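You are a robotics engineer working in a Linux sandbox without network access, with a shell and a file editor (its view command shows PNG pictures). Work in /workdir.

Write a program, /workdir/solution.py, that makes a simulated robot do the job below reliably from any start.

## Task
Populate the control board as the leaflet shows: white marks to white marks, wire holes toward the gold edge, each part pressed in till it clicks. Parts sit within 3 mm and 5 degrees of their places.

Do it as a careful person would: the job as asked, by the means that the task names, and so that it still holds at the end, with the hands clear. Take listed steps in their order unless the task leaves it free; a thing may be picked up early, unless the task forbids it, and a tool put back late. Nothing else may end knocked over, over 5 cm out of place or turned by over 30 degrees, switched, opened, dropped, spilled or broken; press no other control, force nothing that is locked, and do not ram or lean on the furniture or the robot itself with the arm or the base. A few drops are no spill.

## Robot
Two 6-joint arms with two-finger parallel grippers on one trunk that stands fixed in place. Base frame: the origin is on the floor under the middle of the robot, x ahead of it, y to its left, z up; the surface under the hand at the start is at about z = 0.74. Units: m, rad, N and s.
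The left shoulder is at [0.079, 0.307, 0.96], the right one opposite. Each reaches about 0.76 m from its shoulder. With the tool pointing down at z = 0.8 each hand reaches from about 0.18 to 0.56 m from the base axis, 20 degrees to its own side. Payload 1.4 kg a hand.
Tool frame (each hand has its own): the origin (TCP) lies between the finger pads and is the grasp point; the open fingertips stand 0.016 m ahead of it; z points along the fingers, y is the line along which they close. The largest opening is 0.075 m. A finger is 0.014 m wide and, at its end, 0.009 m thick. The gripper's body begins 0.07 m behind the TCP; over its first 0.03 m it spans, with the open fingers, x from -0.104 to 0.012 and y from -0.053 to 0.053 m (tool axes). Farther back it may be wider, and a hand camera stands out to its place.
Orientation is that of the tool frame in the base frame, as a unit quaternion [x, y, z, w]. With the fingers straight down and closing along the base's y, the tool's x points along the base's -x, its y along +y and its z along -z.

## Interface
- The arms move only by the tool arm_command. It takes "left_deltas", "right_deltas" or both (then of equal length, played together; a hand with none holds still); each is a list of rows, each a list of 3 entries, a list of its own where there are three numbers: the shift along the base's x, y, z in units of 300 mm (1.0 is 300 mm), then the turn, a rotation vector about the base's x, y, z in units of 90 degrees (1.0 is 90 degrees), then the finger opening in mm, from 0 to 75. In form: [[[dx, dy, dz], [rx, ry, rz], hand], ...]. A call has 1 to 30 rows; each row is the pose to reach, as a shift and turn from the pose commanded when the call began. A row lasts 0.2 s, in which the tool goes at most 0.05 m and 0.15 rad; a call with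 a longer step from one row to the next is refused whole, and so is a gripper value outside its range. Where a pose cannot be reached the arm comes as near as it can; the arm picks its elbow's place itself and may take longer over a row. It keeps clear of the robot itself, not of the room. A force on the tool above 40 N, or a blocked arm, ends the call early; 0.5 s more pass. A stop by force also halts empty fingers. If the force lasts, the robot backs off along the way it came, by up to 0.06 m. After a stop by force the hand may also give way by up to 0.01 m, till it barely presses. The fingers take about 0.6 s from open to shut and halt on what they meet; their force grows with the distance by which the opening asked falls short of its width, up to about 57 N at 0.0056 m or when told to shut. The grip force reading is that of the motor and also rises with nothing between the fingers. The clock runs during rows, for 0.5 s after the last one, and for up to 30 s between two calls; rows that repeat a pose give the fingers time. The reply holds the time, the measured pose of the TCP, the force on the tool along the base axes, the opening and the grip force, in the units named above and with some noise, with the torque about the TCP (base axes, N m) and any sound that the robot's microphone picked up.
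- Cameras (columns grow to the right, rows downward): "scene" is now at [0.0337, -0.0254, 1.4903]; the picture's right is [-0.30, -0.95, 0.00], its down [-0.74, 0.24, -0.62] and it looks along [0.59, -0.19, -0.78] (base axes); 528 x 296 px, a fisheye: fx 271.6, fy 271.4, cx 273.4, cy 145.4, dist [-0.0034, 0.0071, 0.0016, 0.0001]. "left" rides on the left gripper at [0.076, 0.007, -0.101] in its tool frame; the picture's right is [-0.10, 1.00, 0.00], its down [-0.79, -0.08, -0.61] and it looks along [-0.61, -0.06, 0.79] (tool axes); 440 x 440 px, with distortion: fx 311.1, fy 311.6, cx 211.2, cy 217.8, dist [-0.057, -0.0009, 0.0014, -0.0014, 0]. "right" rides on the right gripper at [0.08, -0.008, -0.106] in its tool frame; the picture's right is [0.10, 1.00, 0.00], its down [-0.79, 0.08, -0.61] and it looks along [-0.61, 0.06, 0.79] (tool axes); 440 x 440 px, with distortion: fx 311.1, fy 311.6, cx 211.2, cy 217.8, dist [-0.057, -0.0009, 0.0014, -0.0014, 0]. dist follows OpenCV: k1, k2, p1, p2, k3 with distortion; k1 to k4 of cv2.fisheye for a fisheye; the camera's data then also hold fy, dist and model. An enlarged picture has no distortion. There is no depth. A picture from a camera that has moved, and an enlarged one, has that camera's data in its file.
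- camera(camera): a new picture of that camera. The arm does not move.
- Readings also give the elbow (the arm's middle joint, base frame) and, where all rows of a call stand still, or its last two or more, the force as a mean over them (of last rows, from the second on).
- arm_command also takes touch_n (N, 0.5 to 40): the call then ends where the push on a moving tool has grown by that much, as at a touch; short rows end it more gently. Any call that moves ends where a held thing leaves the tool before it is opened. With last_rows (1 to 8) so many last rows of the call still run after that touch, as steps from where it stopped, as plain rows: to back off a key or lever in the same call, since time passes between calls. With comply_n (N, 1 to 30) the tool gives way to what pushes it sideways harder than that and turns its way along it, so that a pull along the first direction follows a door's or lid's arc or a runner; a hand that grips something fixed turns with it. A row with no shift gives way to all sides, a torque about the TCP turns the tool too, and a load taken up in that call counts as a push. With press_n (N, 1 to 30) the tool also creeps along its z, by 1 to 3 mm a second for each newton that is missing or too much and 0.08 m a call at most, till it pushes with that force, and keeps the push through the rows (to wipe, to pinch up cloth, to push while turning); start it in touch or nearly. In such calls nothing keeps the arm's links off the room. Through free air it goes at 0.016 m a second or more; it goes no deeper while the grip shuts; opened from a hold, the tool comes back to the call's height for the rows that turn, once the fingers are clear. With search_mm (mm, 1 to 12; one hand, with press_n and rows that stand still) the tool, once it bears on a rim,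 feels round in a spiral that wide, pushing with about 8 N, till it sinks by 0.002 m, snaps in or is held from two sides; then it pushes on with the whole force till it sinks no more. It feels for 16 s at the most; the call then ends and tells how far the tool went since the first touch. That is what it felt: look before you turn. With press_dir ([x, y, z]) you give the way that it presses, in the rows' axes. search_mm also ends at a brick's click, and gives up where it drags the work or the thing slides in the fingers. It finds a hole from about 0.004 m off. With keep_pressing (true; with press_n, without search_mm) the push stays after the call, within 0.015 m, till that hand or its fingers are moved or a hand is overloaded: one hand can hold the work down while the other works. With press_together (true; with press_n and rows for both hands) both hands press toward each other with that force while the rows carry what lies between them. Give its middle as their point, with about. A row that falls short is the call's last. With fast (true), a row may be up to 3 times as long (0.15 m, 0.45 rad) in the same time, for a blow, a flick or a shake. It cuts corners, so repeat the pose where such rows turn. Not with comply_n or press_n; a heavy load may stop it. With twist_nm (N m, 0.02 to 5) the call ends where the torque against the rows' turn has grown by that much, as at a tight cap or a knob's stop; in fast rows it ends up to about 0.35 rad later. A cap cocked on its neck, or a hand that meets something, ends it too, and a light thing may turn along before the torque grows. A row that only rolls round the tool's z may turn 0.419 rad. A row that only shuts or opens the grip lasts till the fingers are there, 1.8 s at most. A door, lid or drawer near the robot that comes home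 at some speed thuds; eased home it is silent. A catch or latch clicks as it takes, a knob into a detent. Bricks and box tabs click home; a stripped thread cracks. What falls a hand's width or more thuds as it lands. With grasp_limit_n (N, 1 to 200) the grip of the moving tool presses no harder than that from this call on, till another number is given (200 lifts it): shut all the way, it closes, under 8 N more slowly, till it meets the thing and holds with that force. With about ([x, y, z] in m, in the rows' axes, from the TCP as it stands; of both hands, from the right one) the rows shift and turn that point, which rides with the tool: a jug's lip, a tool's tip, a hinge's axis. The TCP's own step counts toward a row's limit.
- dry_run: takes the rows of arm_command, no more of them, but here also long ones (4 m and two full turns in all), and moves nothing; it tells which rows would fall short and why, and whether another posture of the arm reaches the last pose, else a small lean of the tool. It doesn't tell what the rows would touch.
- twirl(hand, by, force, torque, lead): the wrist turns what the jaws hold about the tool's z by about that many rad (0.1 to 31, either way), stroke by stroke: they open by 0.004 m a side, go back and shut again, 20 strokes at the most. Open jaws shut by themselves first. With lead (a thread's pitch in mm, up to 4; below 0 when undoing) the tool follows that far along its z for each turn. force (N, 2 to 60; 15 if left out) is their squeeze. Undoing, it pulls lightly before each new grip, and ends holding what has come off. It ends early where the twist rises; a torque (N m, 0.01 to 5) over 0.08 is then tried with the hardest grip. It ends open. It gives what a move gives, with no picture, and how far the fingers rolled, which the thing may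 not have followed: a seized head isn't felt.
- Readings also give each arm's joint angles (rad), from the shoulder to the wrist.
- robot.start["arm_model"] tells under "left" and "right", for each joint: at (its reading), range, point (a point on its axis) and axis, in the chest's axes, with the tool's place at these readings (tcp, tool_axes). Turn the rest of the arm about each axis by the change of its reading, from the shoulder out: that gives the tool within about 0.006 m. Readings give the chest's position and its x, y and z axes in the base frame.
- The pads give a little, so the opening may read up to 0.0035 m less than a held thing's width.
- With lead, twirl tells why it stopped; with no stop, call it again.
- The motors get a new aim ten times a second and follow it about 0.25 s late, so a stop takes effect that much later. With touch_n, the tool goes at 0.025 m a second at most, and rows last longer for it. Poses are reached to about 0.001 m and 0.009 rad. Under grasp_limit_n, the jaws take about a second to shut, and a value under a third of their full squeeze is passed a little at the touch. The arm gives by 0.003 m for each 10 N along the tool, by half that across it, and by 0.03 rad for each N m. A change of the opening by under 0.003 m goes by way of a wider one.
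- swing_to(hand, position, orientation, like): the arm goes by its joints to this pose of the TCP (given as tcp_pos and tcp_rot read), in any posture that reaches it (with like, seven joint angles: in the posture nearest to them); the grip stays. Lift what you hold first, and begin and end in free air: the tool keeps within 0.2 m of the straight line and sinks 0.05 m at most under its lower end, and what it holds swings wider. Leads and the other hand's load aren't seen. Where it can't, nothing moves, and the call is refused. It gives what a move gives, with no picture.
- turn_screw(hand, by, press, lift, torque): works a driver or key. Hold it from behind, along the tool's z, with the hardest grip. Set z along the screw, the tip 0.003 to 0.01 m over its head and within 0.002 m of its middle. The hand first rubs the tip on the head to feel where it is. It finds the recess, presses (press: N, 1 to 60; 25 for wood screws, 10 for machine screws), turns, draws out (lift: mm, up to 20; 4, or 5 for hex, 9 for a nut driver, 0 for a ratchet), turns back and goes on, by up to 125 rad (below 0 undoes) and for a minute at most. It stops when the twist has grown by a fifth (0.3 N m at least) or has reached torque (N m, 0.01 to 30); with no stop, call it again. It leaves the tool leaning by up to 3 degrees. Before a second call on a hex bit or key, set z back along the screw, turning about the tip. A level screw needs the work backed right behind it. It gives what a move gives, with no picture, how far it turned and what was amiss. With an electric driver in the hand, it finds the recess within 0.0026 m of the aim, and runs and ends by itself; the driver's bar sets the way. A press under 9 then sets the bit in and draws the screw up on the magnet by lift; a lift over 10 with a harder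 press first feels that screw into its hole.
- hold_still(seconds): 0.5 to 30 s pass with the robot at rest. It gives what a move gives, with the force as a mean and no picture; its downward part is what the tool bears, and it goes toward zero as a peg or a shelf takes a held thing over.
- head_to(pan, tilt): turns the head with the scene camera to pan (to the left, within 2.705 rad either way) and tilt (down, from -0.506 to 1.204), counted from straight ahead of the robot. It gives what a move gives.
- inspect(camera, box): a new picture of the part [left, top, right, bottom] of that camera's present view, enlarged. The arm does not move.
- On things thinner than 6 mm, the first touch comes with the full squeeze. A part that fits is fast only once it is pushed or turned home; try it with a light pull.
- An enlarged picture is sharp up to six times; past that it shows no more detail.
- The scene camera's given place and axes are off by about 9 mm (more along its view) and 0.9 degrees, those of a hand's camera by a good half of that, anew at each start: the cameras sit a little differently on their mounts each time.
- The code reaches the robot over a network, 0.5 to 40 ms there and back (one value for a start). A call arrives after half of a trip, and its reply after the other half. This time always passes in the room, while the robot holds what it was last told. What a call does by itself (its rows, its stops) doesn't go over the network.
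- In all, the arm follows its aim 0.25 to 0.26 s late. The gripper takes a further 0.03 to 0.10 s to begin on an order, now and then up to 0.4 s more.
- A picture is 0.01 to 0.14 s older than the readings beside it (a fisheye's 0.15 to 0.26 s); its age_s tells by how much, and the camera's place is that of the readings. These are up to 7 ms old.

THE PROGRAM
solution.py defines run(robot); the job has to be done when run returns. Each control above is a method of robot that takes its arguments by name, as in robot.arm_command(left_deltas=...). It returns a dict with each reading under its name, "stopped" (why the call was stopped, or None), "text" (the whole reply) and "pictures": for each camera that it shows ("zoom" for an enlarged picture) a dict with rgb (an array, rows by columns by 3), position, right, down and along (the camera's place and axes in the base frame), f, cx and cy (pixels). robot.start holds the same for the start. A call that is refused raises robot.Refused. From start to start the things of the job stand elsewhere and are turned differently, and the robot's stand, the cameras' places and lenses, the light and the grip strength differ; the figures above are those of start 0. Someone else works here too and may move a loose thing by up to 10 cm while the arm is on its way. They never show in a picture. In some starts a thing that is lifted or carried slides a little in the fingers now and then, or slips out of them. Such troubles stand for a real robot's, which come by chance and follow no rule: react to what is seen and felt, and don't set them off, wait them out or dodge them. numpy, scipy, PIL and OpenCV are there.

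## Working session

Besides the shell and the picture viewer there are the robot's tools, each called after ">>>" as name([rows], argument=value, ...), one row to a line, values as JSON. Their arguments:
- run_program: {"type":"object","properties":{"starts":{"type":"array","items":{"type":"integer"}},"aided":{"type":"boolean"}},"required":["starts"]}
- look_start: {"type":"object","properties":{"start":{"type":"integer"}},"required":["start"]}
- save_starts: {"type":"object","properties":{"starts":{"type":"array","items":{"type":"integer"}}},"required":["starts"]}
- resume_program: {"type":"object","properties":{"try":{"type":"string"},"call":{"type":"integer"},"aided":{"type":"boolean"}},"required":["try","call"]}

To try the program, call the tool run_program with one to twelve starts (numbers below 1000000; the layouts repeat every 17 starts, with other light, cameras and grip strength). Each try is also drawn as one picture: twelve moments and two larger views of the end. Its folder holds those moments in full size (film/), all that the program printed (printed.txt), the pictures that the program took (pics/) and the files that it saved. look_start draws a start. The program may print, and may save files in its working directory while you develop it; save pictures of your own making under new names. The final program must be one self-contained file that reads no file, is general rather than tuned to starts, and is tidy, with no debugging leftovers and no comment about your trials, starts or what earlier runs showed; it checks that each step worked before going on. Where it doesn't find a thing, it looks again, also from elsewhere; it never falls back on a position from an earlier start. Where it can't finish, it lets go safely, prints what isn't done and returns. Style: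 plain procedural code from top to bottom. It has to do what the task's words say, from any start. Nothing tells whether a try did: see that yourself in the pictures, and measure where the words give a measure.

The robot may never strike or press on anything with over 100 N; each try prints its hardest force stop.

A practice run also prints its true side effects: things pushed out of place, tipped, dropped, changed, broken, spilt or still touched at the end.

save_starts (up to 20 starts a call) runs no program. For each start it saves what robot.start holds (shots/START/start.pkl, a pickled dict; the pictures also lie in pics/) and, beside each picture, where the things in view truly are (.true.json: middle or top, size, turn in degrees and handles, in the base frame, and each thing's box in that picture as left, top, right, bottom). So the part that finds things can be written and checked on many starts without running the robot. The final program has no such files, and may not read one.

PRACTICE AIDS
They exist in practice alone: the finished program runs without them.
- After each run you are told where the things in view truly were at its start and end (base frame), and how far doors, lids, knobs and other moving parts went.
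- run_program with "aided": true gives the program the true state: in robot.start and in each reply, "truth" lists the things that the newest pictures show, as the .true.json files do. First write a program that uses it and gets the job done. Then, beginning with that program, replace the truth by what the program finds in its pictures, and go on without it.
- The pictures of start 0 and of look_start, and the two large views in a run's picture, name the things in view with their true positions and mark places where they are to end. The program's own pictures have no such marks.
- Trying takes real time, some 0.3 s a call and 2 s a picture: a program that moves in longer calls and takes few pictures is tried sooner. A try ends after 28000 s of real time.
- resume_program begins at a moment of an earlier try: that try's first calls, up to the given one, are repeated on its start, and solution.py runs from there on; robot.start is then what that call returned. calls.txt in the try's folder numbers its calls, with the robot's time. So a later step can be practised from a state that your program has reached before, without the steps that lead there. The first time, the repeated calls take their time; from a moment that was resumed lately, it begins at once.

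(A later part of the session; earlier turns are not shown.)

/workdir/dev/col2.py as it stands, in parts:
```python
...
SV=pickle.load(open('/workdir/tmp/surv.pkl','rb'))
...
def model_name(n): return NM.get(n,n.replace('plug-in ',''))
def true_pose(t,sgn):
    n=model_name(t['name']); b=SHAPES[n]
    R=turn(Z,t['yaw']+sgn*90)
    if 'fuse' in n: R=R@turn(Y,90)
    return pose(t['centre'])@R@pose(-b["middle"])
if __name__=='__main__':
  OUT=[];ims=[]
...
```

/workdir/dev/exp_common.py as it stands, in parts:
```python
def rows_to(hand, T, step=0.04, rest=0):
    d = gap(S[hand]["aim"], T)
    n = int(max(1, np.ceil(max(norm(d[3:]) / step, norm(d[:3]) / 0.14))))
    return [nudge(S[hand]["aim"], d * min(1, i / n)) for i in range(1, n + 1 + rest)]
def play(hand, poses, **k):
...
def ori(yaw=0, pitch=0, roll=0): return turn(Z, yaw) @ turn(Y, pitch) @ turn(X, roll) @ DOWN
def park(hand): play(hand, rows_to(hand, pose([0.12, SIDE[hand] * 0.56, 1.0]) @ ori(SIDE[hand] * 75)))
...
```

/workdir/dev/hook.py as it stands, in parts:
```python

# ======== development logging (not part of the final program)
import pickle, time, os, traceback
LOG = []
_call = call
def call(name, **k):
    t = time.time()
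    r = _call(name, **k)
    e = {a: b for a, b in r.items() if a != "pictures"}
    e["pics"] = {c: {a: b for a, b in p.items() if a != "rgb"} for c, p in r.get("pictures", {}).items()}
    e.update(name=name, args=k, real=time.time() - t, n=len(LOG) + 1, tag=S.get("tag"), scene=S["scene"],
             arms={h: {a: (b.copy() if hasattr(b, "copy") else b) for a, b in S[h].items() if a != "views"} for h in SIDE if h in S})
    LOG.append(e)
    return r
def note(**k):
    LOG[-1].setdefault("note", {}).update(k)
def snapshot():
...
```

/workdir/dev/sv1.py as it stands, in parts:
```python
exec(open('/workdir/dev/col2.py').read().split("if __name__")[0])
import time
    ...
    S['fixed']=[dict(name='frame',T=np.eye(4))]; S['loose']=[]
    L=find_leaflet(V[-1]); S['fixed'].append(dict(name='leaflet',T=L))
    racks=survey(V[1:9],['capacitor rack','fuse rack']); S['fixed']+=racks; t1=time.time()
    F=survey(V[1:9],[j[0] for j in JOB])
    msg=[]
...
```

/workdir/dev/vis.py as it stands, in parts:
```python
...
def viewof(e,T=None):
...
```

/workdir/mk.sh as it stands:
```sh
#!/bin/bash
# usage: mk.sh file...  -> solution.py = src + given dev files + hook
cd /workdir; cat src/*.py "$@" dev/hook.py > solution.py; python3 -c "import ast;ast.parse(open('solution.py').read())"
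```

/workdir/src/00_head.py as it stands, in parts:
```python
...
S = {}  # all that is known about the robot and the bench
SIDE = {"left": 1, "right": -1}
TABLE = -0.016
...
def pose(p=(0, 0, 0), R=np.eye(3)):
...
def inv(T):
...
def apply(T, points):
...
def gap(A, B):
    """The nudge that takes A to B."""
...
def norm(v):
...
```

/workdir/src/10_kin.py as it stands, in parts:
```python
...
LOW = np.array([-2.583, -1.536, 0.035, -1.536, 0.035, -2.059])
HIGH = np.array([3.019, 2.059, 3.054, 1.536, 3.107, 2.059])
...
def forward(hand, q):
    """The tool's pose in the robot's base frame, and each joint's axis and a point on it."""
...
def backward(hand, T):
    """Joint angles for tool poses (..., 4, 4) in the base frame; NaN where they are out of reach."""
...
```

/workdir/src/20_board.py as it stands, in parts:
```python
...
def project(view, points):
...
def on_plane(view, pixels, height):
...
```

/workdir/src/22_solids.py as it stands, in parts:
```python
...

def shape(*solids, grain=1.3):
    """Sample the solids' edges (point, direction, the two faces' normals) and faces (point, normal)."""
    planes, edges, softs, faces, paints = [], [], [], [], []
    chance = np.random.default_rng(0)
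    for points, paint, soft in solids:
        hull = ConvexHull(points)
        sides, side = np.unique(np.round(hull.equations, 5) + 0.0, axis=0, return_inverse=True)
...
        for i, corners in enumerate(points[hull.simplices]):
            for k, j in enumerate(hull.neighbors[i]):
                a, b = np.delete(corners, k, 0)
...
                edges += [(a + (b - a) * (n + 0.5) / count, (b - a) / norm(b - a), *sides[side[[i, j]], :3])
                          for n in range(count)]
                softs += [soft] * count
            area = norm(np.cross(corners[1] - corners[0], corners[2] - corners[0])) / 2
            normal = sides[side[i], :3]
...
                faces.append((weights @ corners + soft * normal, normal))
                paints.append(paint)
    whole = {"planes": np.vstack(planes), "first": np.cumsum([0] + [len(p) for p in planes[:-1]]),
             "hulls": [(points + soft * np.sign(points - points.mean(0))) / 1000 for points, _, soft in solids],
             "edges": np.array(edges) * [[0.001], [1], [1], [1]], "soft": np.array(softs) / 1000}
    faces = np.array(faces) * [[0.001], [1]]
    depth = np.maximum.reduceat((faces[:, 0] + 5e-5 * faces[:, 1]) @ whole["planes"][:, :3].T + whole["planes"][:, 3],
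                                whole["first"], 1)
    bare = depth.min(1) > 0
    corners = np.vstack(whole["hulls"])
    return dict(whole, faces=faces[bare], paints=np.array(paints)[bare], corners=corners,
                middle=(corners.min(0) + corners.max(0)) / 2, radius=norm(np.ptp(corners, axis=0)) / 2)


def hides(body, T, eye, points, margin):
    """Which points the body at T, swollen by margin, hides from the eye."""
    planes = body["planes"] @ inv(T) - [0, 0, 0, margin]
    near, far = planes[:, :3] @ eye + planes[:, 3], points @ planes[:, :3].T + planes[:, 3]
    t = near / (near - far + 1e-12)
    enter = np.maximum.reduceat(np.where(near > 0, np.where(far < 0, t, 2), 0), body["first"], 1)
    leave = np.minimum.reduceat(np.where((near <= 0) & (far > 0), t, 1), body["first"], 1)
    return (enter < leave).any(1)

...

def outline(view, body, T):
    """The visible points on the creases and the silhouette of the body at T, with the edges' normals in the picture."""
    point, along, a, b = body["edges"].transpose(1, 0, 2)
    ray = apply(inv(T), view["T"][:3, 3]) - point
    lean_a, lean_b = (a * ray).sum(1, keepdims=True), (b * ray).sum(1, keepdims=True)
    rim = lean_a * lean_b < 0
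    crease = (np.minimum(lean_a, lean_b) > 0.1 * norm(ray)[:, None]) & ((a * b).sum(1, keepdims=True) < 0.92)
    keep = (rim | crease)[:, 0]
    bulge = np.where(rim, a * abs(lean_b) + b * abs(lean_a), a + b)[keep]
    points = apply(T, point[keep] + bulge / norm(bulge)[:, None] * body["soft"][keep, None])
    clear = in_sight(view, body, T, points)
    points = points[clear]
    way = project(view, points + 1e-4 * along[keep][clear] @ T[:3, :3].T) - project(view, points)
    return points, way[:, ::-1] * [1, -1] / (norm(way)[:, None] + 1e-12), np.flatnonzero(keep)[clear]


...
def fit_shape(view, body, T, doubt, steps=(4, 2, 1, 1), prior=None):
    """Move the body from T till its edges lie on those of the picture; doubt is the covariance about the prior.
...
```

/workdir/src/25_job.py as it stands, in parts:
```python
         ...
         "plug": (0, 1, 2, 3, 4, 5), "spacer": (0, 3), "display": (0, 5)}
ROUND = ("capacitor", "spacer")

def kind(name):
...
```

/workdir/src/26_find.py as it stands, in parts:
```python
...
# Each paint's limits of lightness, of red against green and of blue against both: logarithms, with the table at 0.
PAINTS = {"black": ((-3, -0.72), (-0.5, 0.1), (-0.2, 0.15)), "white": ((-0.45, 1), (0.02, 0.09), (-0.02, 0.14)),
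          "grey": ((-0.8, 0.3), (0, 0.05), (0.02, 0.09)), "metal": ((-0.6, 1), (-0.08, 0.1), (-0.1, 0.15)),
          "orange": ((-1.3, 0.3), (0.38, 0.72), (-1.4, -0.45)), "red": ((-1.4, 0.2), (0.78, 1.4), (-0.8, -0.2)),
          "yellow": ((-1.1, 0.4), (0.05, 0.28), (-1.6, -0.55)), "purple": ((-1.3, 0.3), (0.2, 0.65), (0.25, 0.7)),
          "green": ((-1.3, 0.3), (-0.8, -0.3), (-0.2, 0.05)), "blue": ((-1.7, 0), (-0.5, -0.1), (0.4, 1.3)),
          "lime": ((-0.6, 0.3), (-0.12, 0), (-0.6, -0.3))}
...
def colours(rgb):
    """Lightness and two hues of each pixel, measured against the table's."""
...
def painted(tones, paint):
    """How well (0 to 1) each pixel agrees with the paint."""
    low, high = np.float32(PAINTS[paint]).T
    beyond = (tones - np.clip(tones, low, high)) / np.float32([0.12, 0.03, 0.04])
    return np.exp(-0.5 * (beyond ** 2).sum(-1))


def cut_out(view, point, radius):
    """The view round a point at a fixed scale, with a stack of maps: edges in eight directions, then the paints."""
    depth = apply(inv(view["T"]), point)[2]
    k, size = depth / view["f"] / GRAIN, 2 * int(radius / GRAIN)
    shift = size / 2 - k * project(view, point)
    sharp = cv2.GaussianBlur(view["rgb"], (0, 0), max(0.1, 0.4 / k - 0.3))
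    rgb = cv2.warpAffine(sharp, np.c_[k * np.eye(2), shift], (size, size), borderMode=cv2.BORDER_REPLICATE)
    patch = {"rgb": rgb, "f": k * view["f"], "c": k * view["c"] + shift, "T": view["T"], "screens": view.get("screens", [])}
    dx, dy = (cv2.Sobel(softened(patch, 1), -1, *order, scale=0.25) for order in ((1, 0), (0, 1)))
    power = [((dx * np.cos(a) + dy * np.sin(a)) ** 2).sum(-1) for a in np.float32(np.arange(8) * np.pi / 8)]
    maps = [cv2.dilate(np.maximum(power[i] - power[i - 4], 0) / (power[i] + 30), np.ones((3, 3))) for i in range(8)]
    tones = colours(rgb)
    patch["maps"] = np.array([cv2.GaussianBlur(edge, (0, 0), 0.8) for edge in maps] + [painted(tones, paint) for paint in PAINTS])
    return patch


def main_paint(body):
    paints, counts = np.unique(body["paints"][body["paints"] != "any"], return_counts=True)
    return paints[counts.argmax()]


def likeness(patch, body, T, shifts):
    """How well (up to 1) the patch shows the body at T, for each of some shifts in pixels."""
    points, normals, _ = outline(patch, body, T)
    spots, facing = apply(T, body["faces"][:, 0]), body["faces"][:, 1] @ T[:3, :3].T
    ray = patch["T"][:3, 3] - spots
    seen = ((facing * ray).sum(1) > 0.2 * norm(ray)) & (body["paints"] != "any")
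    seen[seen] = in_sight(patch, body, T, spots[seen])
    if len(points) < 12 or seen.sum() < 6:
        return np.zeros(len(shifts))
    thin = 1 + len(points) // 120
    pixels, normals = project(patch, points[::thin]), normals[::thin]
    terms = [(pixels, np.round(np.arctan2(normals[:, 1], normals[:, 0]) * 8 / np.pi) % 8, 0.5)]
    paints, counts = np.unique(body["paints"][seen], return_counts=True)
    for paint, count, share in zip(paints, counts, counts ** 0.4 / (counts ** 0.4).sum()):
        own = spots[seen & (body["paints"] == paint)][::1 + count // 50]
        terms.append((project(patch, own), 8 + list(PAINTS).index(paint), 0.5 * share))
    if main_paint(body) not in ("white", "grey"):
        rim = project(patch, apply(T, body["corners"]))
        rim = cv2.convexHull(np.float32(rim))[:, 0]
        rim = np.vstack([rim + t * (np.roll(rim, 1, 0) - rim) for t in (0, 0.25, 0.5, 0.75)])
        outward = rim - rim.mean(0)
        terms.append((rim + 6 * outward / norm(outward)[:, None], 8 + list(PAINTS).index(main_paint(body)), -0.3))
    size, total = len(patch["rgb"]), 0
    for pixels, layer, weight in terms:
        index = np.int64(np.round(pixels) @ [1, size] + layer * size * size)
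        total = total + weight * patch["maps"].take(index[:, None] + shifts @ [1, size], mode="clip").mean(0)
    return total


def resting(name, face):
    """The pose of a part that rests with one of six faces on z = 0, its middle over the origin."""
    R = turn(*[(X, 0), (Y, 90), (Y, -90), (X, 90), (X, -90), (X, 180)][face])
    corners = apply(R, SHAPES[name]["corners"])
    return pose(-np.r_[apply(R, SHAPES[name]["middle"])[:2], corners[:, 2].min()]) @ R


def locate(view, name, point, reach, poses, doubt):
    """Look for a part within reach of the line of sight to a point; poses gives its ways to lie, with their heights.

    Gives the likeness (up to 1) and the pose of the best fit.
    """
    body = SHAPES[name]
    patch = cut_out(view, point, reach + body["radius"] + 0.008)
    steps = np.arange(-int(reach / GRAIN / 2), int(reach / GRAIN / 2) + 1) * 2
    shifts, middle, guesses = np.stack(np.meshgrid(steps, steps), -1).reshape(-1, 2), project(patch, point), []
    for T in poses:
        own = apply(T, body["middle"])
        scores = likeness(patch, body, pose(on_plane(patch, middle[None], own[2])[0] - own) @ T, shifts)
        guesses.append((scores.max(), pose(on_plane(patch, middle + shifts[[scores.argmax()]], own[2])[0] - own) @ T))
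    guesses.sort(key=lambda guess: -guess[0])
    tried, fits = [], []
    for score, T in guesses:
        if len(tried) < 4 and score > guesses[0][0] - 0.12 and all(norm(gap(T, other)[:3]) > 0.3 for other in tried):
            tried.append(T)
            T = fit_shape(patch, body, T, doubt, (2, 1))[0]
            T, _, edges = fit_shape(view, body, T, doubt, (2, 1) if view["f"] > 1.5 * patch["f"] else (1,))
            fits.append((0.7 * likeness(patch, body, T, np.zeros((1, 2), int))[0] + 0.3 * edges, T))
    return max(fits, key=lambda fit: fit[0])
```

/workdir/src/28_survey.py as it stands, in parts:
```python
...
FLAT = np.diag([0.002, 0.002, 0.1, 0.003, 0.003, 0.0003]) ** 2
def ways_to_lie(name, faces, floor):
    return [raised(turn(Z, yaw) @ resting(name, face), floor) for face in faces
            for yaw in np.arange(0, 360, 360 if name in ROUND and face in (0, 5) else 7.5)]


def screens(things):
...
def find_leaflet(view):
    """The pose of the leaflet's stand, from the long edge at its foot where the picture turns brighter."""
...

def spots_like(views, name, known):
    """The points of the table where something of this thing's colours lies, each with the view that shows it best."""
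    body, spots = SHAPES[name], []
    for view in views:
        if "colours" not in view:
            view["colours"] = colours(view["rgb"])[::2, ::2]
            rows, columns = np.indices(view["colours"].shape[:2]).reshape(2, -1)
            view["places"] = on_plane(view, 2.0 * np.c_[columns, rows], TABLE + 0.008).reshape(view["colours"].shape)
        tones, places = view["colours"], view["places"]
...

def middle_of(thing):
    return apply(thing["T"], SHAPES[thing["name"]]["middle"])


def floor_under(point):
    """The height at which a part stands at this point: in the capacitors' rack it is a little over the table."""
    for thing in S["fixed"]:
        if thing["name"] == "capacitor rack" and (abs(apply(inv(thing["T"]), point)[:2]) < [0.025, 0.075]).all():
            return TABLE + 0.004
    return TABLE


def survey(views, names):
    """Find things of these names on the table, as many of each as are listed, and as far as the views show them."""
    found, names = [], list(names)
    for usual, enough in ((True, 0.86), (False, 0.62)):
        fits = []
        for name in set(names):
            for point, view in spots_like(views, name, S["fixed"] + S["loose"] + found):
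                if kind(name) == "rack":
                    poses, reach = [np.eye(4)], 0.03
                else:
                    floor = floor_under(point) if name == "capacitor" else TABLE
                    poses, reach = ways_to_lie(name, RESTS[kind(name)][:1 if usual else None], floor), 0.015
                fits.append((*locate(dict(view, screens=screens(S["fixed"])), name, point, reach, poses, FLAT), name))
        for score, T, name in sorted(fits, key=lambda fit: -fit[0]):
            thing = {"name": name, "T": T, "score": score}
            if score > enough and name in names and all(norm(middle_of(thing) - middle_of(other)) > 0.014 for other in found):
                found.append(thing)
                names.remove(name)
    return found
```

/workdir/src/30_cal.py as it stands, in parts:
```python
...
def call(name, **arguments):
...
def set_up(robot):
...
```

```bash
cd /workdir && python3 - <<'EOF'
s=open('src/22_solids.py').read()
a=s.index('def shape(');b=s.index('def outline(')
s=s[:a]+'''def shape(*solids, grain=1.3):
    """Sample the solids' edges (point, direction, the two faces' normals) and faces (point, normal)."""
    planes, edges, softs, faces, paints = [], [], [], [], []
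    chance = np.random.default_rng(0)
    for points, paint, soft in solids:
        hull = ConvexHull(points)
        sides, side = np.unique(np.round(hull.equations, 5) + 0.0, axis=0, return_inverse=True)
        planes.append((sides - [0, 0, 0, 0.7 * soft]) * [1, 1, 1, 0.001])
        for i, corners in enumerate(points[hull.simplices]):
            for k, j in enumerate(hull.neighbors[i]):
                a, b = np.delete(corners, k, 0)
                count = round(norm(b - a) / grain + 0.3 * (len(sides) > 20)) if side[i] < side[j] else 0
                edges += [(a + (b - a) * (n + 0.5) / count, (b - a) / norm(b - a), *sides[side[[i, j]], :3])
                          for n in range(count)]
                softs += [soft] * count
            area = norm(np.cross(corners[1] - corners[0], corners[2] - corners[0])) / 2
            normal = sides[side[i], :3]
            for weights in chance.dirichlet([1, 1, 1], int(area / (1.5 * grain) ** 2 + chance.random())):
                faces.append((weights @ corners + soft * normal, normal))
                paints.append(paint)
    faces = np.array(faces) * [[0.001], [1]]
    bare = np.all([((faces[:, 0] + 5e-5 * faces[:, 1]) @ p[:, :3].T + p[:, 3]).max(1) > 0 for p in planes], 0)
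    hulls = [(points + soft * np.sign(points - points.mean(0))) / 1000 for points, _, soft in solids]
    corners = np.vstack(hulls)
    return {"planes": [p for p, hull in zip(planes, hulls) if np.ptp(hull, axis=0).min() > 0.0009], "hulls": hulls,
            "edges": np.array(edges) * [[0.001], [1], [1], [1]], "soft": np.array(softs) / 1000,
            "faces": faces[bare], "paints": np.array(paints)[bare], "corners": corners,
            "middle": (corners.min(0) + corners.max(0)) / 2, "radius": norm(np.ptp(corners, axis=0)) / 2}


def hides(body, T, eye, points, margin):
    """Which points the body at T, swollen by margin, hides from the eye."""
    eye, points, hidden = apply(inv(T), eye), apply(inv(T), points), np.zeros(len(points), bool)
    for planes in body["planes"]:
        near = planes[:, :3] @ eye + planes[:, 3] - margin
        far = planes[:, :3] @ points.T + planes[:, 3:] - margin
        front = near > 0
        if front.any() and (far[front].max(0) < 0).any():
            t = near[:, None] / (near[:, None] - far + 1e-12)
            enter = np.where(far[front] < 0, t[front], 2).max(0)
            hidden |= enter < np.where(far[~front] > 0, t[~front], 1).min(0, initial=1)
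    return hidden


def in_sight(view, body, T, points):
    eye, pixels = view["T"][:3, 3], project(view, points)
    clear = ((pixels > 4) & (pixels < np.array(view["rgb"].shape[1::-1]) - 5)).all(1) & ((points - eye) @ view["T"][:3, 2] > 0)
    for other, place, margin in [(body, T, -0.00015)] + view.get("screens", []):
        if clear.any():
            clear[clear] = ~hides(other, place, eye, points[clear], margin)
    return clear


'''+s[b:]
s=s.replace('''def outline(view, body, T):''','''def outline(view, body, T, most=400):''')
s=s.replace('''    keep = (rim | crease)[:, 0]
''','''    keep = np.flatnonzero(rim | crease)
    keep = keep[::1 + len(keep) // most]
''').replace("np.flatnonzero(keep)[clear]","keep[clear]")
open('src/22_solids.py','w').write(s)

s=open('src/26_find.py').read()
a=s.index('def main_paint(');b=s.index('def resting(')
s=s[:a]+'''def main_paint(body):
    if "main" not in body:
        paints, counts = np.unique(body["paints"][body["paints"] != "any"], return_counts=True)
        body["main"] = paints[counts.argmax()]
    return body["main"]


def likeness(patch, body, T, shifts):
    """How well (up to 1) the patch shows the body at T, for each of some shifts in pixels."""
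    points, normals, _ = outline(patch, body, T, 160)
    ray = apply(inv(T), patch["T"][:3, 3]) - body["middle"]
    seen = np.flatnonzero((body["faces"][:, 1] @ ray > 0.2 * norm(ray)) & (body["paints"] != "any"))
    seen = seen[::1 + len(seen) // 200]
    seen = seen[in_sight(patch, body, T, apply(T, body["faces"][seen, 0]))]
    if len(points) < 12 or len(seen) < 6:
        return np.zeros(len(shifts))
    layers = np.round(np.arctan2(normals[:, 1], normals[:, 0]) * 8 / np.pi) % 8
    terms = [(project(patch, points), layers, np.full(len(points), 0.5 / len(points)))]
    paints, which, counts = np.unique(body["paints"][seen], return_inverse=True, return_counts=True)
    layers = np.array([8 + list(PAINTS).index(paint) for paint in paints])
    weights = 0.5 * counts ** 0.4 / (counts ** 0.4).sum() / counts
    terms.append((project(patch, apply(T, body["faces"][seen, 0])), layers[which], weights[which]))
    if main_paint(body) not in ("white", "grey"):
        rim = cv2.convexHull(np.float32(project(patch, apply(T, body["corners"]))))[:, 0]
        turns = np.linspace(0, 1, 32, endpoint=False)
        lengths = np.cumsum(norm(rim - np.roll(rim, 1, 0)))
        rim = np.stack([np.interp(turns, lengths / lengths[-1], column, period=1) for column in rim.T], 1)
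        outward = (np.roll(rim, -1, 0) - np.roll(rim, 1, 0))[:, ::-1] * [1, -1]
        terms.append((rim + 5 * outward / norm(outward)[:, None], np.full(32, 8 + list(PAINTS).index(main_paint(body))),
                      np.full(32, -0.3 / 32)))
    (pixels, layers, weights), size = map(np.concatenate, zip(*terms)), len(patch["rgb"])
    index = np.int32(np.round(pixels) @ [1, size] + layers * size * size)
    return np.float32(weights) @ patch["maps"].take(index[:, None] + np.int32(shifts @ [1, size]), mode="clip")


'''+s[b:]
s=s.replace('''"T": view["T"], "screens": view.get("screens", [])}''','''"T": view["T"]}''')
s=s.replace('''    tried, fits = [], []
''','''    tried, fits, patch["screens"] = [], [], view.get("screens", [])
''')
open('src/26_find.py','w').write(s)

s=open('src/28_survey.py').read()
a=s.index('def spots_like(');b=s.index('def middle_of(')
s=s[:a]+'''def stitched(views):
    """One wide view from enlarged pictures that a camera took without moving."""
    f = max(view["f"] for view in views)
    corners = np.array([(np.array([[0, 0], view["rgb"].shape[1::-1]]) - view["c"]) * f / view["f"] for view in views])
    centre, size = -corners.min((0, 1)), np.ptp(corners, axis=(0, 1)).astype(int).tolist()
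    total = 0
    for view in views:
        ramp = np.minimum(np.minimum(*np.ogrid[1:len(view["rgb"]) + 1, 1:len(view["rgb"]) + 1]), 40)
        weight = np.float32(np.minimum(ramp, ramp[::-1, ::-1]) ** 2)[..., None]
        k = f / view["f"]
        total = total + cv2.warpAffine(np.dstack([view["rgb"] * weight, weight]), np.c_[k * np.eye(2), centre - k * view["c"]], size)
    rgb = cv2.convertScaleAbs(total[..., :3] / (total[..., 3:] + 1e-6))
    return {"rgb": rgb, "f": f, "c": centre, "T": views[0]["T"], "shown": total[..., 3] > 20}


def spots_like(view, name, known):
    """The points of the table where something of this thing's colours lies, apart from the known things."""
    body, step = SHAPES[name], 2
    if "colours" not in view:
        view["colours"] = colours(cv2.blur(view["rgb"], (step, step))[::step, ::step])
        rows, columns = np.indices(view["colours"].shape[:2]).reshape(2, -1)
        view["places"] = on_plane(view, step * np.c_[columns, rows], TABLE + 0.008).reshape(view["colours"].shape)
    tones, places = view["colours"], view["places"]
    scale = np.median(norm(np.diff(places[len(places) // 2], axis=0)))
    free = (places[..., 0] > -0.145) & (places[..., 0] < 0.36) & (abs(places[..., 1] - 0.01) < 0.6)
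    free = np.uint8(free & view["shown"][::step, ::step])
    for thing in known:
        for hull in SHAPES[thing["name"]]["hulls"] * (thing["name"] != name + " rack"):
            hull = apply(thing["T"], hull)
            if apply(inv(view["T"]), hull)[:, 2].min() > 0.02:
                cv2.fillConvexPoly(free, cv2.convexHull(np.int32(project(view, hull) / step + 0.5)), 0)
    free = cv2.erode(free, np.ones((5, 5)))
    edgy = cv2.morphologyEx(tones[..., 0], cv2.MORPH_GRADIENT, np.ones((3, 3))) > 0.1
    busy = cv2.morphologyEx(np.uint8(edgy) * free, cv2.MORPH_CLOSE, np.ones((2 * int(0.007 / scale) + 1,) * 2))
    layers = {paint: painted(tones, paint) * (busy if paint in ("white", "grey", "metal") else free)
              for paint in set(body["paints"]) - {"any"}}
    widths = np.array([0.008, 0.04] if kind(name) == "rack" else [0.35 * body["radius"]] * 2) / scale
    mass, own = (cv2.GaussianBlur(layer, (0, 0), widths[1], sigmaY=widths[0])
                 for layer in (np.max(list(layers.values()), 0), layers[main_paint(body)]))
    peaks = (mass == cv2.dilate(mass, np.ones((15, 15)))) & (mass > 0.25) & (own > 0.1)
    return places[peaks][np.argsort(-(mass * own)[peaks])][:12]


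'''+s[b:]
s=s.replace("def survey(views, names):","def survey(view, names):").replace("as far as the views show them","as far as the view shows them")
s=s.replace('for point, view in spots_like(views, name,','for point in spots_like(view, name,').replace('''locate(dict(view, screens=screens(S["fixed"])), name''','''locate(view, name''').replace('''    found, names = [], list(names)
''','''    found, names, view["screens"] = [], list(names), screens(S["fixed"])
''')
open('src/28_survey.py','w').write(s)
s=open('dev/sv1.py').read()
s=s.replace("racks=survey(V[1:9]","W=stitched(V[1:9]); racks=survey(W").replace("F=survey(V[1:9]","F=survey(W")
open('dev/sv1.py','w').write(s)
EOF
export OMP_NUM_THREADS=1 OPENBLAS_NUM_THREADS=1; timeout 300 python3 -m cProfile -s cumtime dev/sv1.py 0 | head -24 | cut -c1-200
```

```text
0 17 3.1 24.7 s [('fus', [-64.9, -280.3], 0.88), ('cap', [40.3, -280.4], 0.84)] min (0.75, 'black relay') []
         3749714 function calls (3735076 primitive calls) in 32.006 seconds

   Ordered by: cumulative time

   ncalls  tottime  percall  cumtime  percall filename:lineno(function)
    392/1    0.014    0.000   32.008   32.008 {built-in method builtins.exec}
        1    0.002    0.002   32.008   32.008 sv1.py:1(<module>)
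        2    0.007    0.004   26.817   13.409 28_survey.py:88(survey)
       72    0.260    0.004   23.077    0.321 26_find.py:91(locate)
     2988    1.875    0.001   12.124    0.004 26_find.py:56(likeness)
     3535    1.258    0.000    6.375    0.002 22_solids.py:76(outline)
      364    0.684    0.002    5.996    0.016 22_solids.py:118(fit_shape)
     6523    0.569    0.000    5.256    0.001 22_solids.py:67(in_sight)
   227065    4.330    0.000    4.330    0.000 {method 'reduce' of 'numpy.ufunc' objects}
        1    0.001    0.001    4.113    4.113 <string>:1(<module>)
    10113    2.427    0.000    4.028    0.000 22_solids.py:53(hides)
       72    0.224    0.003    3.639    0.051 26_find.py:33(cut_out)
      823    0.948    0.001    3.446    0.004 26_find.py:26(painted)
       17    0.283    0.017    3.180    0.187 28_survey.py:48(spots_like)
        1    0.009    0.009    3.089    3.089 24_shapes.py:1(<module>)
       26    1.273    0.049    3.049    0.117 22_solids.py:23(shape)
       56    0.007    0.000    2.600    0.046 __init__.py:1(<module>)
    28861    0.057    0.000    2.347    0.000 {method 'sum' of 'numpy.ndarray' objects}
```

```bash
cd /workdir && python3 - <<'EOF'
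s=open('src/26_find.py').read()
s=s.replace('''    beyond = (tones - np.clip(tones, low, high)) / np.float32([0.12, 0.03, 0.04])
    return np.exp(-0.5 * (beyond ** 2).sum(-1))''','''    beyond = tones - np.minimum(np.maximum(tones, low), high)
    return np.exp(beyond * beyond @ np.float32(-0.5 / np.array([0.12, 0.03, 0.04]) ** 2))''')
s=s.replace('''    power = [((dx * np.cos(a) + dy * np.sin(a)) ** 2).sum(-1) for a in np.float32(np.arange(8) * np.pi / 8)]''','''    power = [(dx * np.cos(a) + dy * np.sin(a)) ** 2 @ np.ones(3, np.float32) for a in np.float32(np.arange(8) * np.pi / 8)]''')
s=s.replace('''    tried, fits, patch["screens"] = [], [], view.get("screens", [])
''','''    if guesses[0][0] < 0.5:
        return guesses[0]
    tried, fits, patch["screens"] = [], [], view.get("screens", [])
''').replace("len(tried) < 4 and score > guesses[0][0] - 0.12","len(tried) < 3 and score > guesses[0][0] - 0.08")
open('src/26_find.py','w').write(s)
s=open('src/28_survey.py').read()
s=s.replace('''            for yaw in np.arange(0, 360, 360 if name in ROUND and face in (0, 5) else 7.5)]''','''            for yaw in np.arange(0, SYMMETRY.get(kind(name), 360) if face in (0, 5) else 360, 7.5)]''')
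open('src/28_survey.py','w').write(s)
s=open('src/25_job.py').read()
s=s.replace('''ROUND = ("capacitor", "spacer")''','''# The least turn about its z (degrees) after which a part looks the same.
SYMMETRY = {"relay": 180, "fuse": 180, "display": 180, "capacitor": 1, "spacer": 1}
ROUND = ("capacitor", "spacer")''')
open('src/25_job.py','w').write(s)
EOF
export OMP_NUM_THREADS=1 OPENBLAS_NUM_THREADS=1; (timeout 500 python3 dev/sv1.py 0 1 2 3 4 5 6 7 8 > tmp/o1.txt 2>&1 & timeout 500 python3 dev/sv1.py 9 10 11 12 13 14 15 16 > tmp/o2.txt 2>&1; wait); cat tmp/o1.txt tmp/o2.txt; python3 -c "
import cv2,numpy as np
cv2.imwrite('tmp/a.png',cv2.resize(np.vstack([cv2.imread('tmp/a0.png'),cv2.imread('tmp/a9.png')]),None,fx=0.6,fy=0.6,interpolation=cv2.INTER_AREA))"
```

```text
0 17 2.7 16.8 s [('fus', [-64.9, -280.3], 0.88), ('cap', [40.3, -280.4], 0.84)] min (0.75, 'black relay') []
1 17 3.1 15.9 s [('fus', [-65.4, -280.3], 0.89), ('cap', [39.7, -280.0], 0.83)] min (0.84, 'red fuse') ['MISS green plug']
2 15 2.2 26.2 s [('fus', [-64.8, -280.6], 0.87), ('cap', [40.4, -280.6], 0.84)] min (0.83, 'green plug') ['MISS black relay', 'MISS grey plug', 'MISS display']
3 16 2.7 15.9 s [('fus', [-64.5, -280.5], 0.89), ('cap', [40.9, -280.5], 0.85)] min (0.81, 'green plug') ['MISS green plug', 'MISS display']
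4 17 2.9 13.3 s [('fus', [-65.3, -280.4], 0.89), ('cap', [39.3, -280.6], 0.84)] min (0.86, 'red fuse') []
5 17 2.9 11.9 s [('fus', [-65.2, -279.8], 0.88), ('cap', [40.0, -279.6], 0.84)] min (0.82, 'red fuse') []
6 15 2.8 13.6 s [('fus', [-65.1, -280.1], 0.88), ('cap', [40.1, -280.0], 0.82)] min (0.86, 'green plug') ['MISS capacitor', 'MISS red fuse']
7 17 2.0 12.0 s [('fus', [-64.5, -280.4], 0.88), ('cap', [40.8, -280.4], 0.83)] min (0.86, 'green plug') ['MISS green plug']
8 17 2.5 18.6 s [('fus', [-64.6, -279.9], 0.88), ('cap', [40.3, -279.7], 0.82)] min (0.81, 'grey plug') ['MISS grey plug']
9 17 3.2 14.8 s [('fus', [-65.2, -280.5], 0.88), ('cap', [39.5, -280.5], 0.84)] min (0.87, 'capacitor') []
10 16 3.4 16.6 s [('fus', [-65.0, -280.4], 0.89), ('cap', [40.1, -280.4], 0.85)] min (0.86, 'spacer') ['MISS display']
11 17 2.9 19.8 s [('fus', [-65.0, -280.5], 0.85), ('cap', [40.2, -280.5], 0.82)] min (0.85, 'grey plug') []
12 15 3.5 18.1 s [('fus', [-65.1, -280.7], 0.87), ('cap', [40.2, -280.7], 0.82)] min (0.76, 'green plug') ['MISS red fuse', 'MISS green plug']
13 17 2.8 13.4 s [('fus', [-65.0, -280.1], 0.89), ('cap', [40.2, -280.2], 0.83)] min (0.84, 'green plug') []
14 16 2.2 14.8 s [('fus', [-65.5, -280.8], 0.88), ('cap', [39.8, -280.6], 0.83)] min (0.74, 'black relay') []
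15 17 2.6 16.1 s [('fus', [-64.5, -280.6], 0.88), ('cap', [40.6, -280.5], 0.84)] min (0.79, 'black relay') []
16 17 2.1 12.7 s [('fus', [-64.6, -280.7], 0.88), ('cap', [40.7, -280.7], 0.84)] min (0.77, 'green plug') ['MISS green plug']
```

```bash
cd /workdir && cat > dev/sv2.py <<'EOF'
exec(open('/workdir/dev/col2.py').read().split("if __name__")[0])
cases=[(1,'green plug'),(2,'black relay'),(2,'grey plug'),(2,'display'),(3,'green plug'),(3,'display'),(6,'capacitor'),(6,'red fuse'),(7,'green plug'),(8,'grey plug'),(10,'display'),(12,'red fuse'),(12,'green plug'),(16,'green plug')]
ims=[]
for s,n in cases:
    V=[viewof(w,w['T']) for w in SV[s]['views']]; v=stitched(V[1:9])
    S['fixed']=[dict(name='frame',T=np.eye(4)),dict(name='leaflet',T=find_leaflet(V[-1])),dict(name='capacitor rack',T=at(40,-280,0)),dict(name='fuse rack',T=at(-65,-280,0))]; v['screens']=screens(S['fixed'])
    sp=spots_like(v,n,S['fixed']); res=[]
    for t in SV[s]['things']:
        if model_name(t['name'])!=n: continue
        T0=true_pose(t,-1 if 'fuse' in n else 1); P=t['centre']; Q=on_plane(v,project(v,P)[None],TABLE+0.008)[0]
        d=norm(sp-Q).min() if len(sp) else 1
        sc,T=locate(v,n,sp[norm(sp-Q).argmin()] if d<0.02 else P,0.015,ways_to_lie(n,RESTS[kind(n)][:1],floor_under(P) if n=='capacitor' else TABLE),FLAT)
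        res.append((sc-d*10,sc,d,T,T0,P))
    _,sc,d,T,T0,P=min(res,key=lambda r:r[0])
    p=cut_out(v,P,0.06 if n=='display' else 0.03);p['screens']=v['screens'];k=300/len(p['rgb']); im=cv2.resize(p['rgb'][...,::-1],(300,300),interpolation=cv2.INTER_CUBIC)
    T0=fit_shape(v,SHAPES[n],T0,FLAT,(1,1))[0]
    for col,TT in(((0,0,255),T),):
        for q in project(p,outline(p,SHAPES[n],TT)[0]): cv2.circle(im,tuple(np.int32(((q+0.5)*k-0.5)*16)),14,col,-1,cv2.LINE_AA,4)
    cv2.putText(im,'%d %.2f d%.0f %.2f/%.2f'%(s,sc,d*1e3,likeness(p,SHAPES[n],T,np.zeros((1,2),int))[0],likeness(p,SHAPES[n],T0,np.zeros((1,2),int))[0]),(5,20),0,0.6,(255,255,255),2); ims.append(im)
ims+=[ims[0]*0]*5
cv2.imwrite('/workdir/tmp/b.png',np.vstack([np.hstack(ims[i:i+5]) for i in(0,5,10)]))
EOF
python3 dev/sv2.py
```

```text
(no output)
```

View /workdir/tmp/b.png

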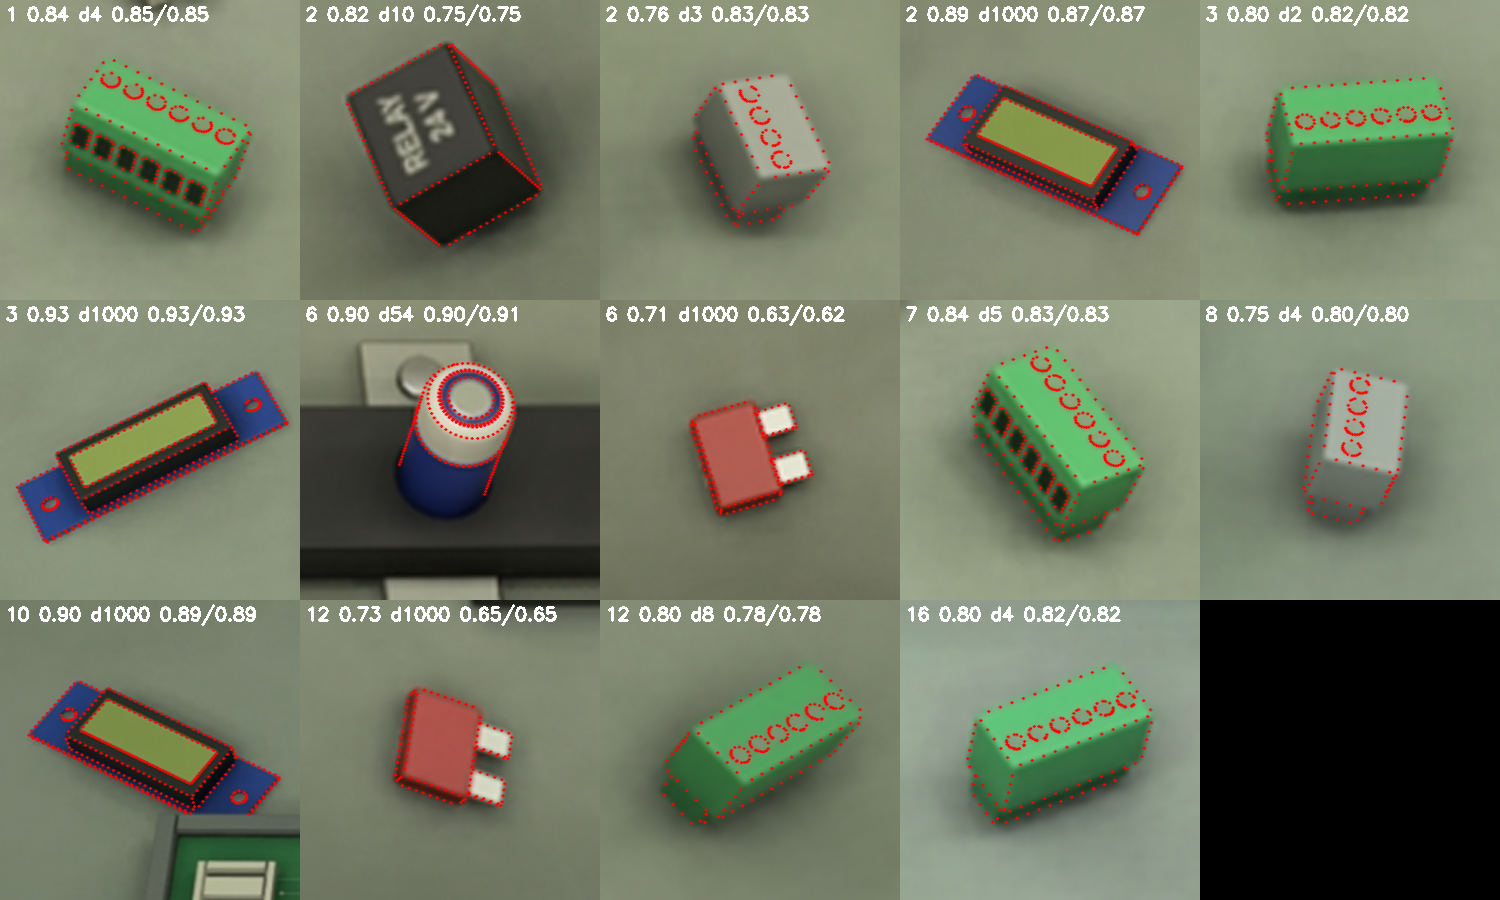

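View /workdir/tmp/a.png

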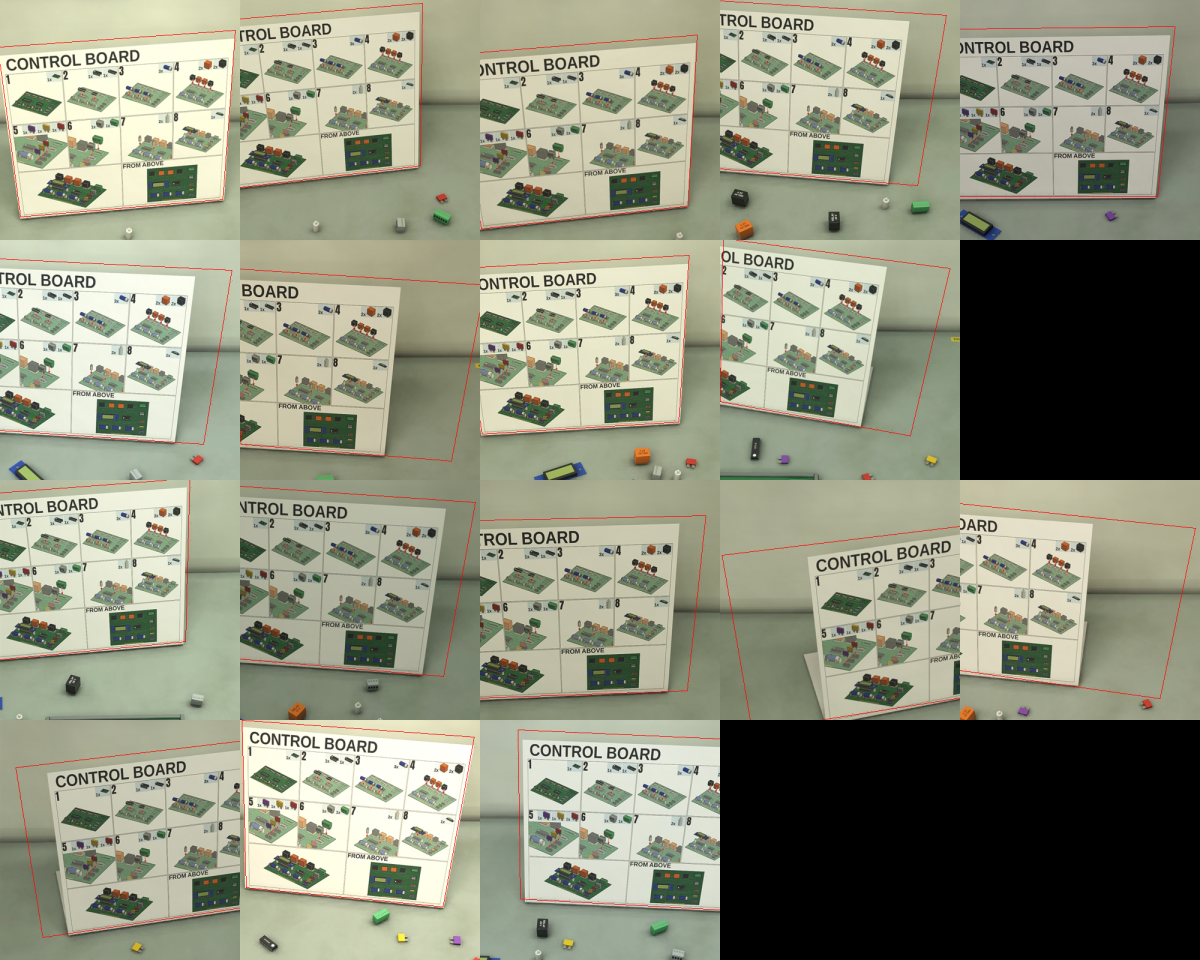

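```bash
cd /workdir && python3 - <<'EOF'
s=open('src/26_find.py').read()
s=s.replace('"black": ((-3, -0.72)','"black": ((-3, -0.62)').replace('"red": ((-1.4, 0.2), (0.78, 1.4), (-0.8, -0.2))','"red": ((-1.4, 0.2), (0.55, 1.4), (-0.7, -0.15))')
s=s.replace('''poses gives its ways to lie, with their heights.

''','''poses gives its ways to lie, the height included.

''')
open('src/26_find.py','w').write(s)
s=open('src/28_survey.py').read()
a=s.index('    edgy =');b=s.index('def middle_of(')
s=s[:a]+'''    if main_paint(body) in ("white", "grey"):
        edgy = cv2.morphologyEx(tones[..., 0], cv2.MORPH_GRADIENT, np.ones((3, 3))) > 0.1
        free = cv2.morphologyEx(np.uint8(edgy) * free, cv2.MORPH_CLOSE, np.ones((2 * int(0.007 / scale) + 1,) * 2))
    paints = ("blue", "lime", "black") if name == "display" else (main_paint(body),)
    widths = np.array([0.008, 0.04] if kind(name) == "rack" else [0.35 * body["radius"]] * 2) / scale
    mass = cv2.GaussianBlur(np.max([painted(tones, paint) for paint in paints], 0) * free, (0, 0), widths[1], sigmaY=widths[0])
    peaks = (mass == cv2.dilate(mass, np.ones((15, 15)))) & (mass > 0.18)
    return places[peaks][np.argsort(-mass[peaks])][:14]


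'''+s[b:]
s=s.replace('''    for usual, enough in ((True, 0.86), (False, 0.62)):''','''    for usual, enough in ((True, 0.8), (False, 0.6)):''')
s=s.replace('''                if kind(name) == "rack":
                    poses, reach = [np.eye(4)], 0.03
                else:
                    floor = floor_under(point) if name == "capacitor" else TABLE
                    poses, reach = ways_to_lie(name, RESTS[kind(name)][:1 if usual else None], floor), 0.015
                fits.append((*locate(view, name, point, reach, poses, FLAT), name))
''','''                if kind(name) == "rack":
                    fits.append((*locate(view, name, point, 0.03, [np.eye(4)], FLAT), name))
                    continue
                floor, faces = floor_under(point) if name == "capacitor" else TABLE, RESTS[kind(name)]
                for tried, handicap in ((faces[:1], 0), (faces[1:], 0.12))[:2 - usual]:
                    score, T = locate(view, name, point, 0.018, ways_to_lie(name, tried, floor), FLAT)
                    fits.append((score - handicap, T, name))
''')
open('src/28_survey.py','w').write(s)
s=open('dev/sv1.py').read()
s=s.replace("L=find_leaflet(V[-1])","W=stitched(V[1:9]); L=find_leaflet(W)").replace("W=stitched(V[1:9]); racks","racks")
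open('dev/sv1.py','w').write(s)
EOF
export OMP_NUM_THREADS=1 OPENBLAS_NUM_THREADS=1; (timeout 500 python3 dev/sv1.py 0 1 2 3 4 5 6 7 8 > tmp/o1.txt 2>&1 & timeout 500 python3 dev/sv1.py 9 10 11 12 13 14 15 16 > tmp/o2.txt 2>&1; wait); cat tmp/o1.txt tmp/o2.txt | sed 's/\[(.*)\] min//'; python3 -c "
import cv2,numpy as np
cv2.imwrite('tmp/a.png',cv2.resize(np.vstack([cv2.imread('tmp/a0.png'),cv2.imread('tmp/a9.png')]),None,fx=0.45,fy=0.45,interpolation=cv2.INTER_AREA))"
```

```text
0 17 2.3 12.3 s  (0.76, 'black relay') []
1 17 1.9 10.0 s  (0.84, 'green plug') []
2 17 2.3 24.8 s  (0.76, 'grey plug') []
3 17 1.9 10.7 s  (0.8, 'green plug') []
4 17 2.1 9.6 s  (0.86, 'black relay') []
5 17 2.1 9.0 s  (0.86, 'red fuse') []
6 17 2.0 9.4 s  (0.86, 'green plug') []
7 17 1.9 10.2 s  (0.83, 'green plug') []
8 17 1.5 19.6 s  (0.75, 'grey plug') []
9 17 2.0 12.1 s  (0.87, 'capacitor') []
10 17 2.2 10.9 s  (0.86, 'spacer') []
11 17 2.1 12.0 s  (0.85, 'grey plug') []
12 17 2.0 12.5 s  (0.8, 'green plug') []
13 17 2.3 10.0 s  (0.84, 'yellow fuse') []
14 17 2.1 11.4 s  (0.73, 'black relay') []
15 17 1.8 11.8 s  (0.8, 'black relay') []
16 17 1.7 9.9 s  (0.81, 'green plug') []
```

View /workdir/tmp/a.png

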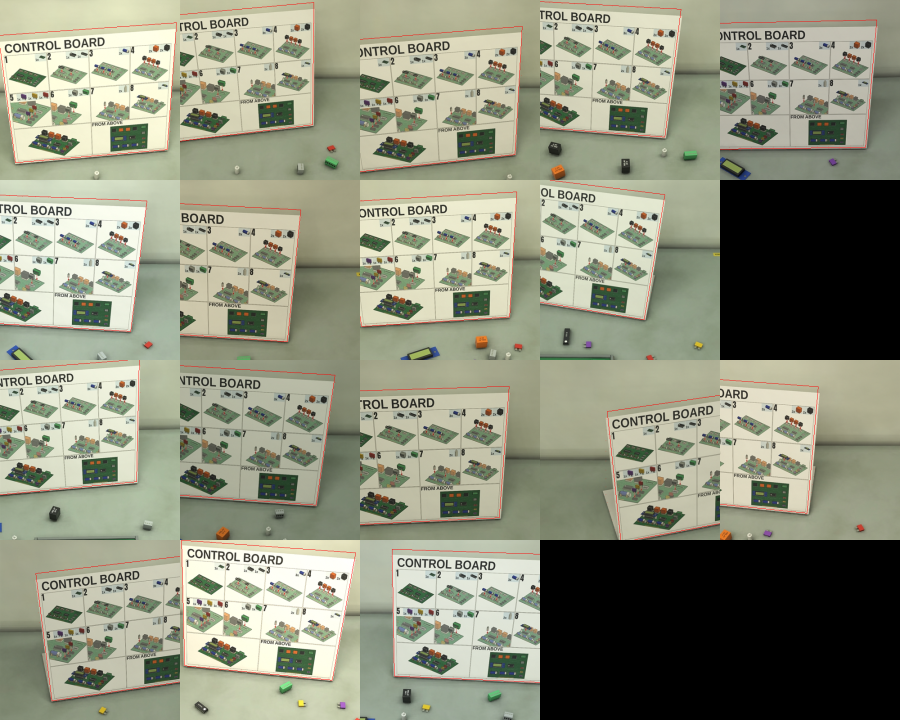

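```bash
cd /workdir && cat > dev/exp6.py <<'EOF'
def run(robot):
    set_up(robot)
    for h in SIDE: park(h)
    h = "right"
    play(h, rows_to(h, pose([0.34, -0.25, 0.9]) @ ori(0)))
    A = S[h]["aim"]; q0 = backward(h, A)
    rng = np.random.default_rng(0); out = []; shown = 0
    while len(out) < 400:
        y, z = rng.uniform(-0.5, 0.15), rng.choice([0.76, 0.8, 0.86])
        R = ori(rng.uniform(-170, 170), rng.uniform(-55, 40))
        Ts = np.array([pose([x, y, z]) @ R for x in np.arange(0.40, 0.1, -0.012)])
        q = backward(h, Ts); ok = np.nan_to_num(np.minimum(q - LOW, HIGH - q).min(-1), nan=-1) > 0.05
        if not ok.any(): continue
        a = ok.argmax(); n = np.argmin(np.r_[ok[a:], False]); Ts = Ts[a:a + n]
        if len(Ts) < 5 or Ts[-1][0, 3] > 0.27: continue
        lead = [forward(h, q0 + (q[a] - q0) * t)[0] for t in (0.25, 0.5, 0.75)]
        rows = [[list(d[3:] / 0.3), list(d[:3] / (np.pi / 2)), 30] for d in (gap(A, T) for T in lead + list(Ts))]
        try: r = call("dry_run", right_deltas=rows)
        except robot.Refused as e: print("refused", e); continue
        out.append((Ts, r["text"]))
        if "body" in r["text"] and shown < 2 or len(out) == 1: shown += 1; print({k: v for k, v in r.items()})
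    pickle.dump(out, open("dry.pkl", "wb"))
EOF
./mk.sh dev/exp_common.py dev/exp6.py
```

```text
(no output)
```

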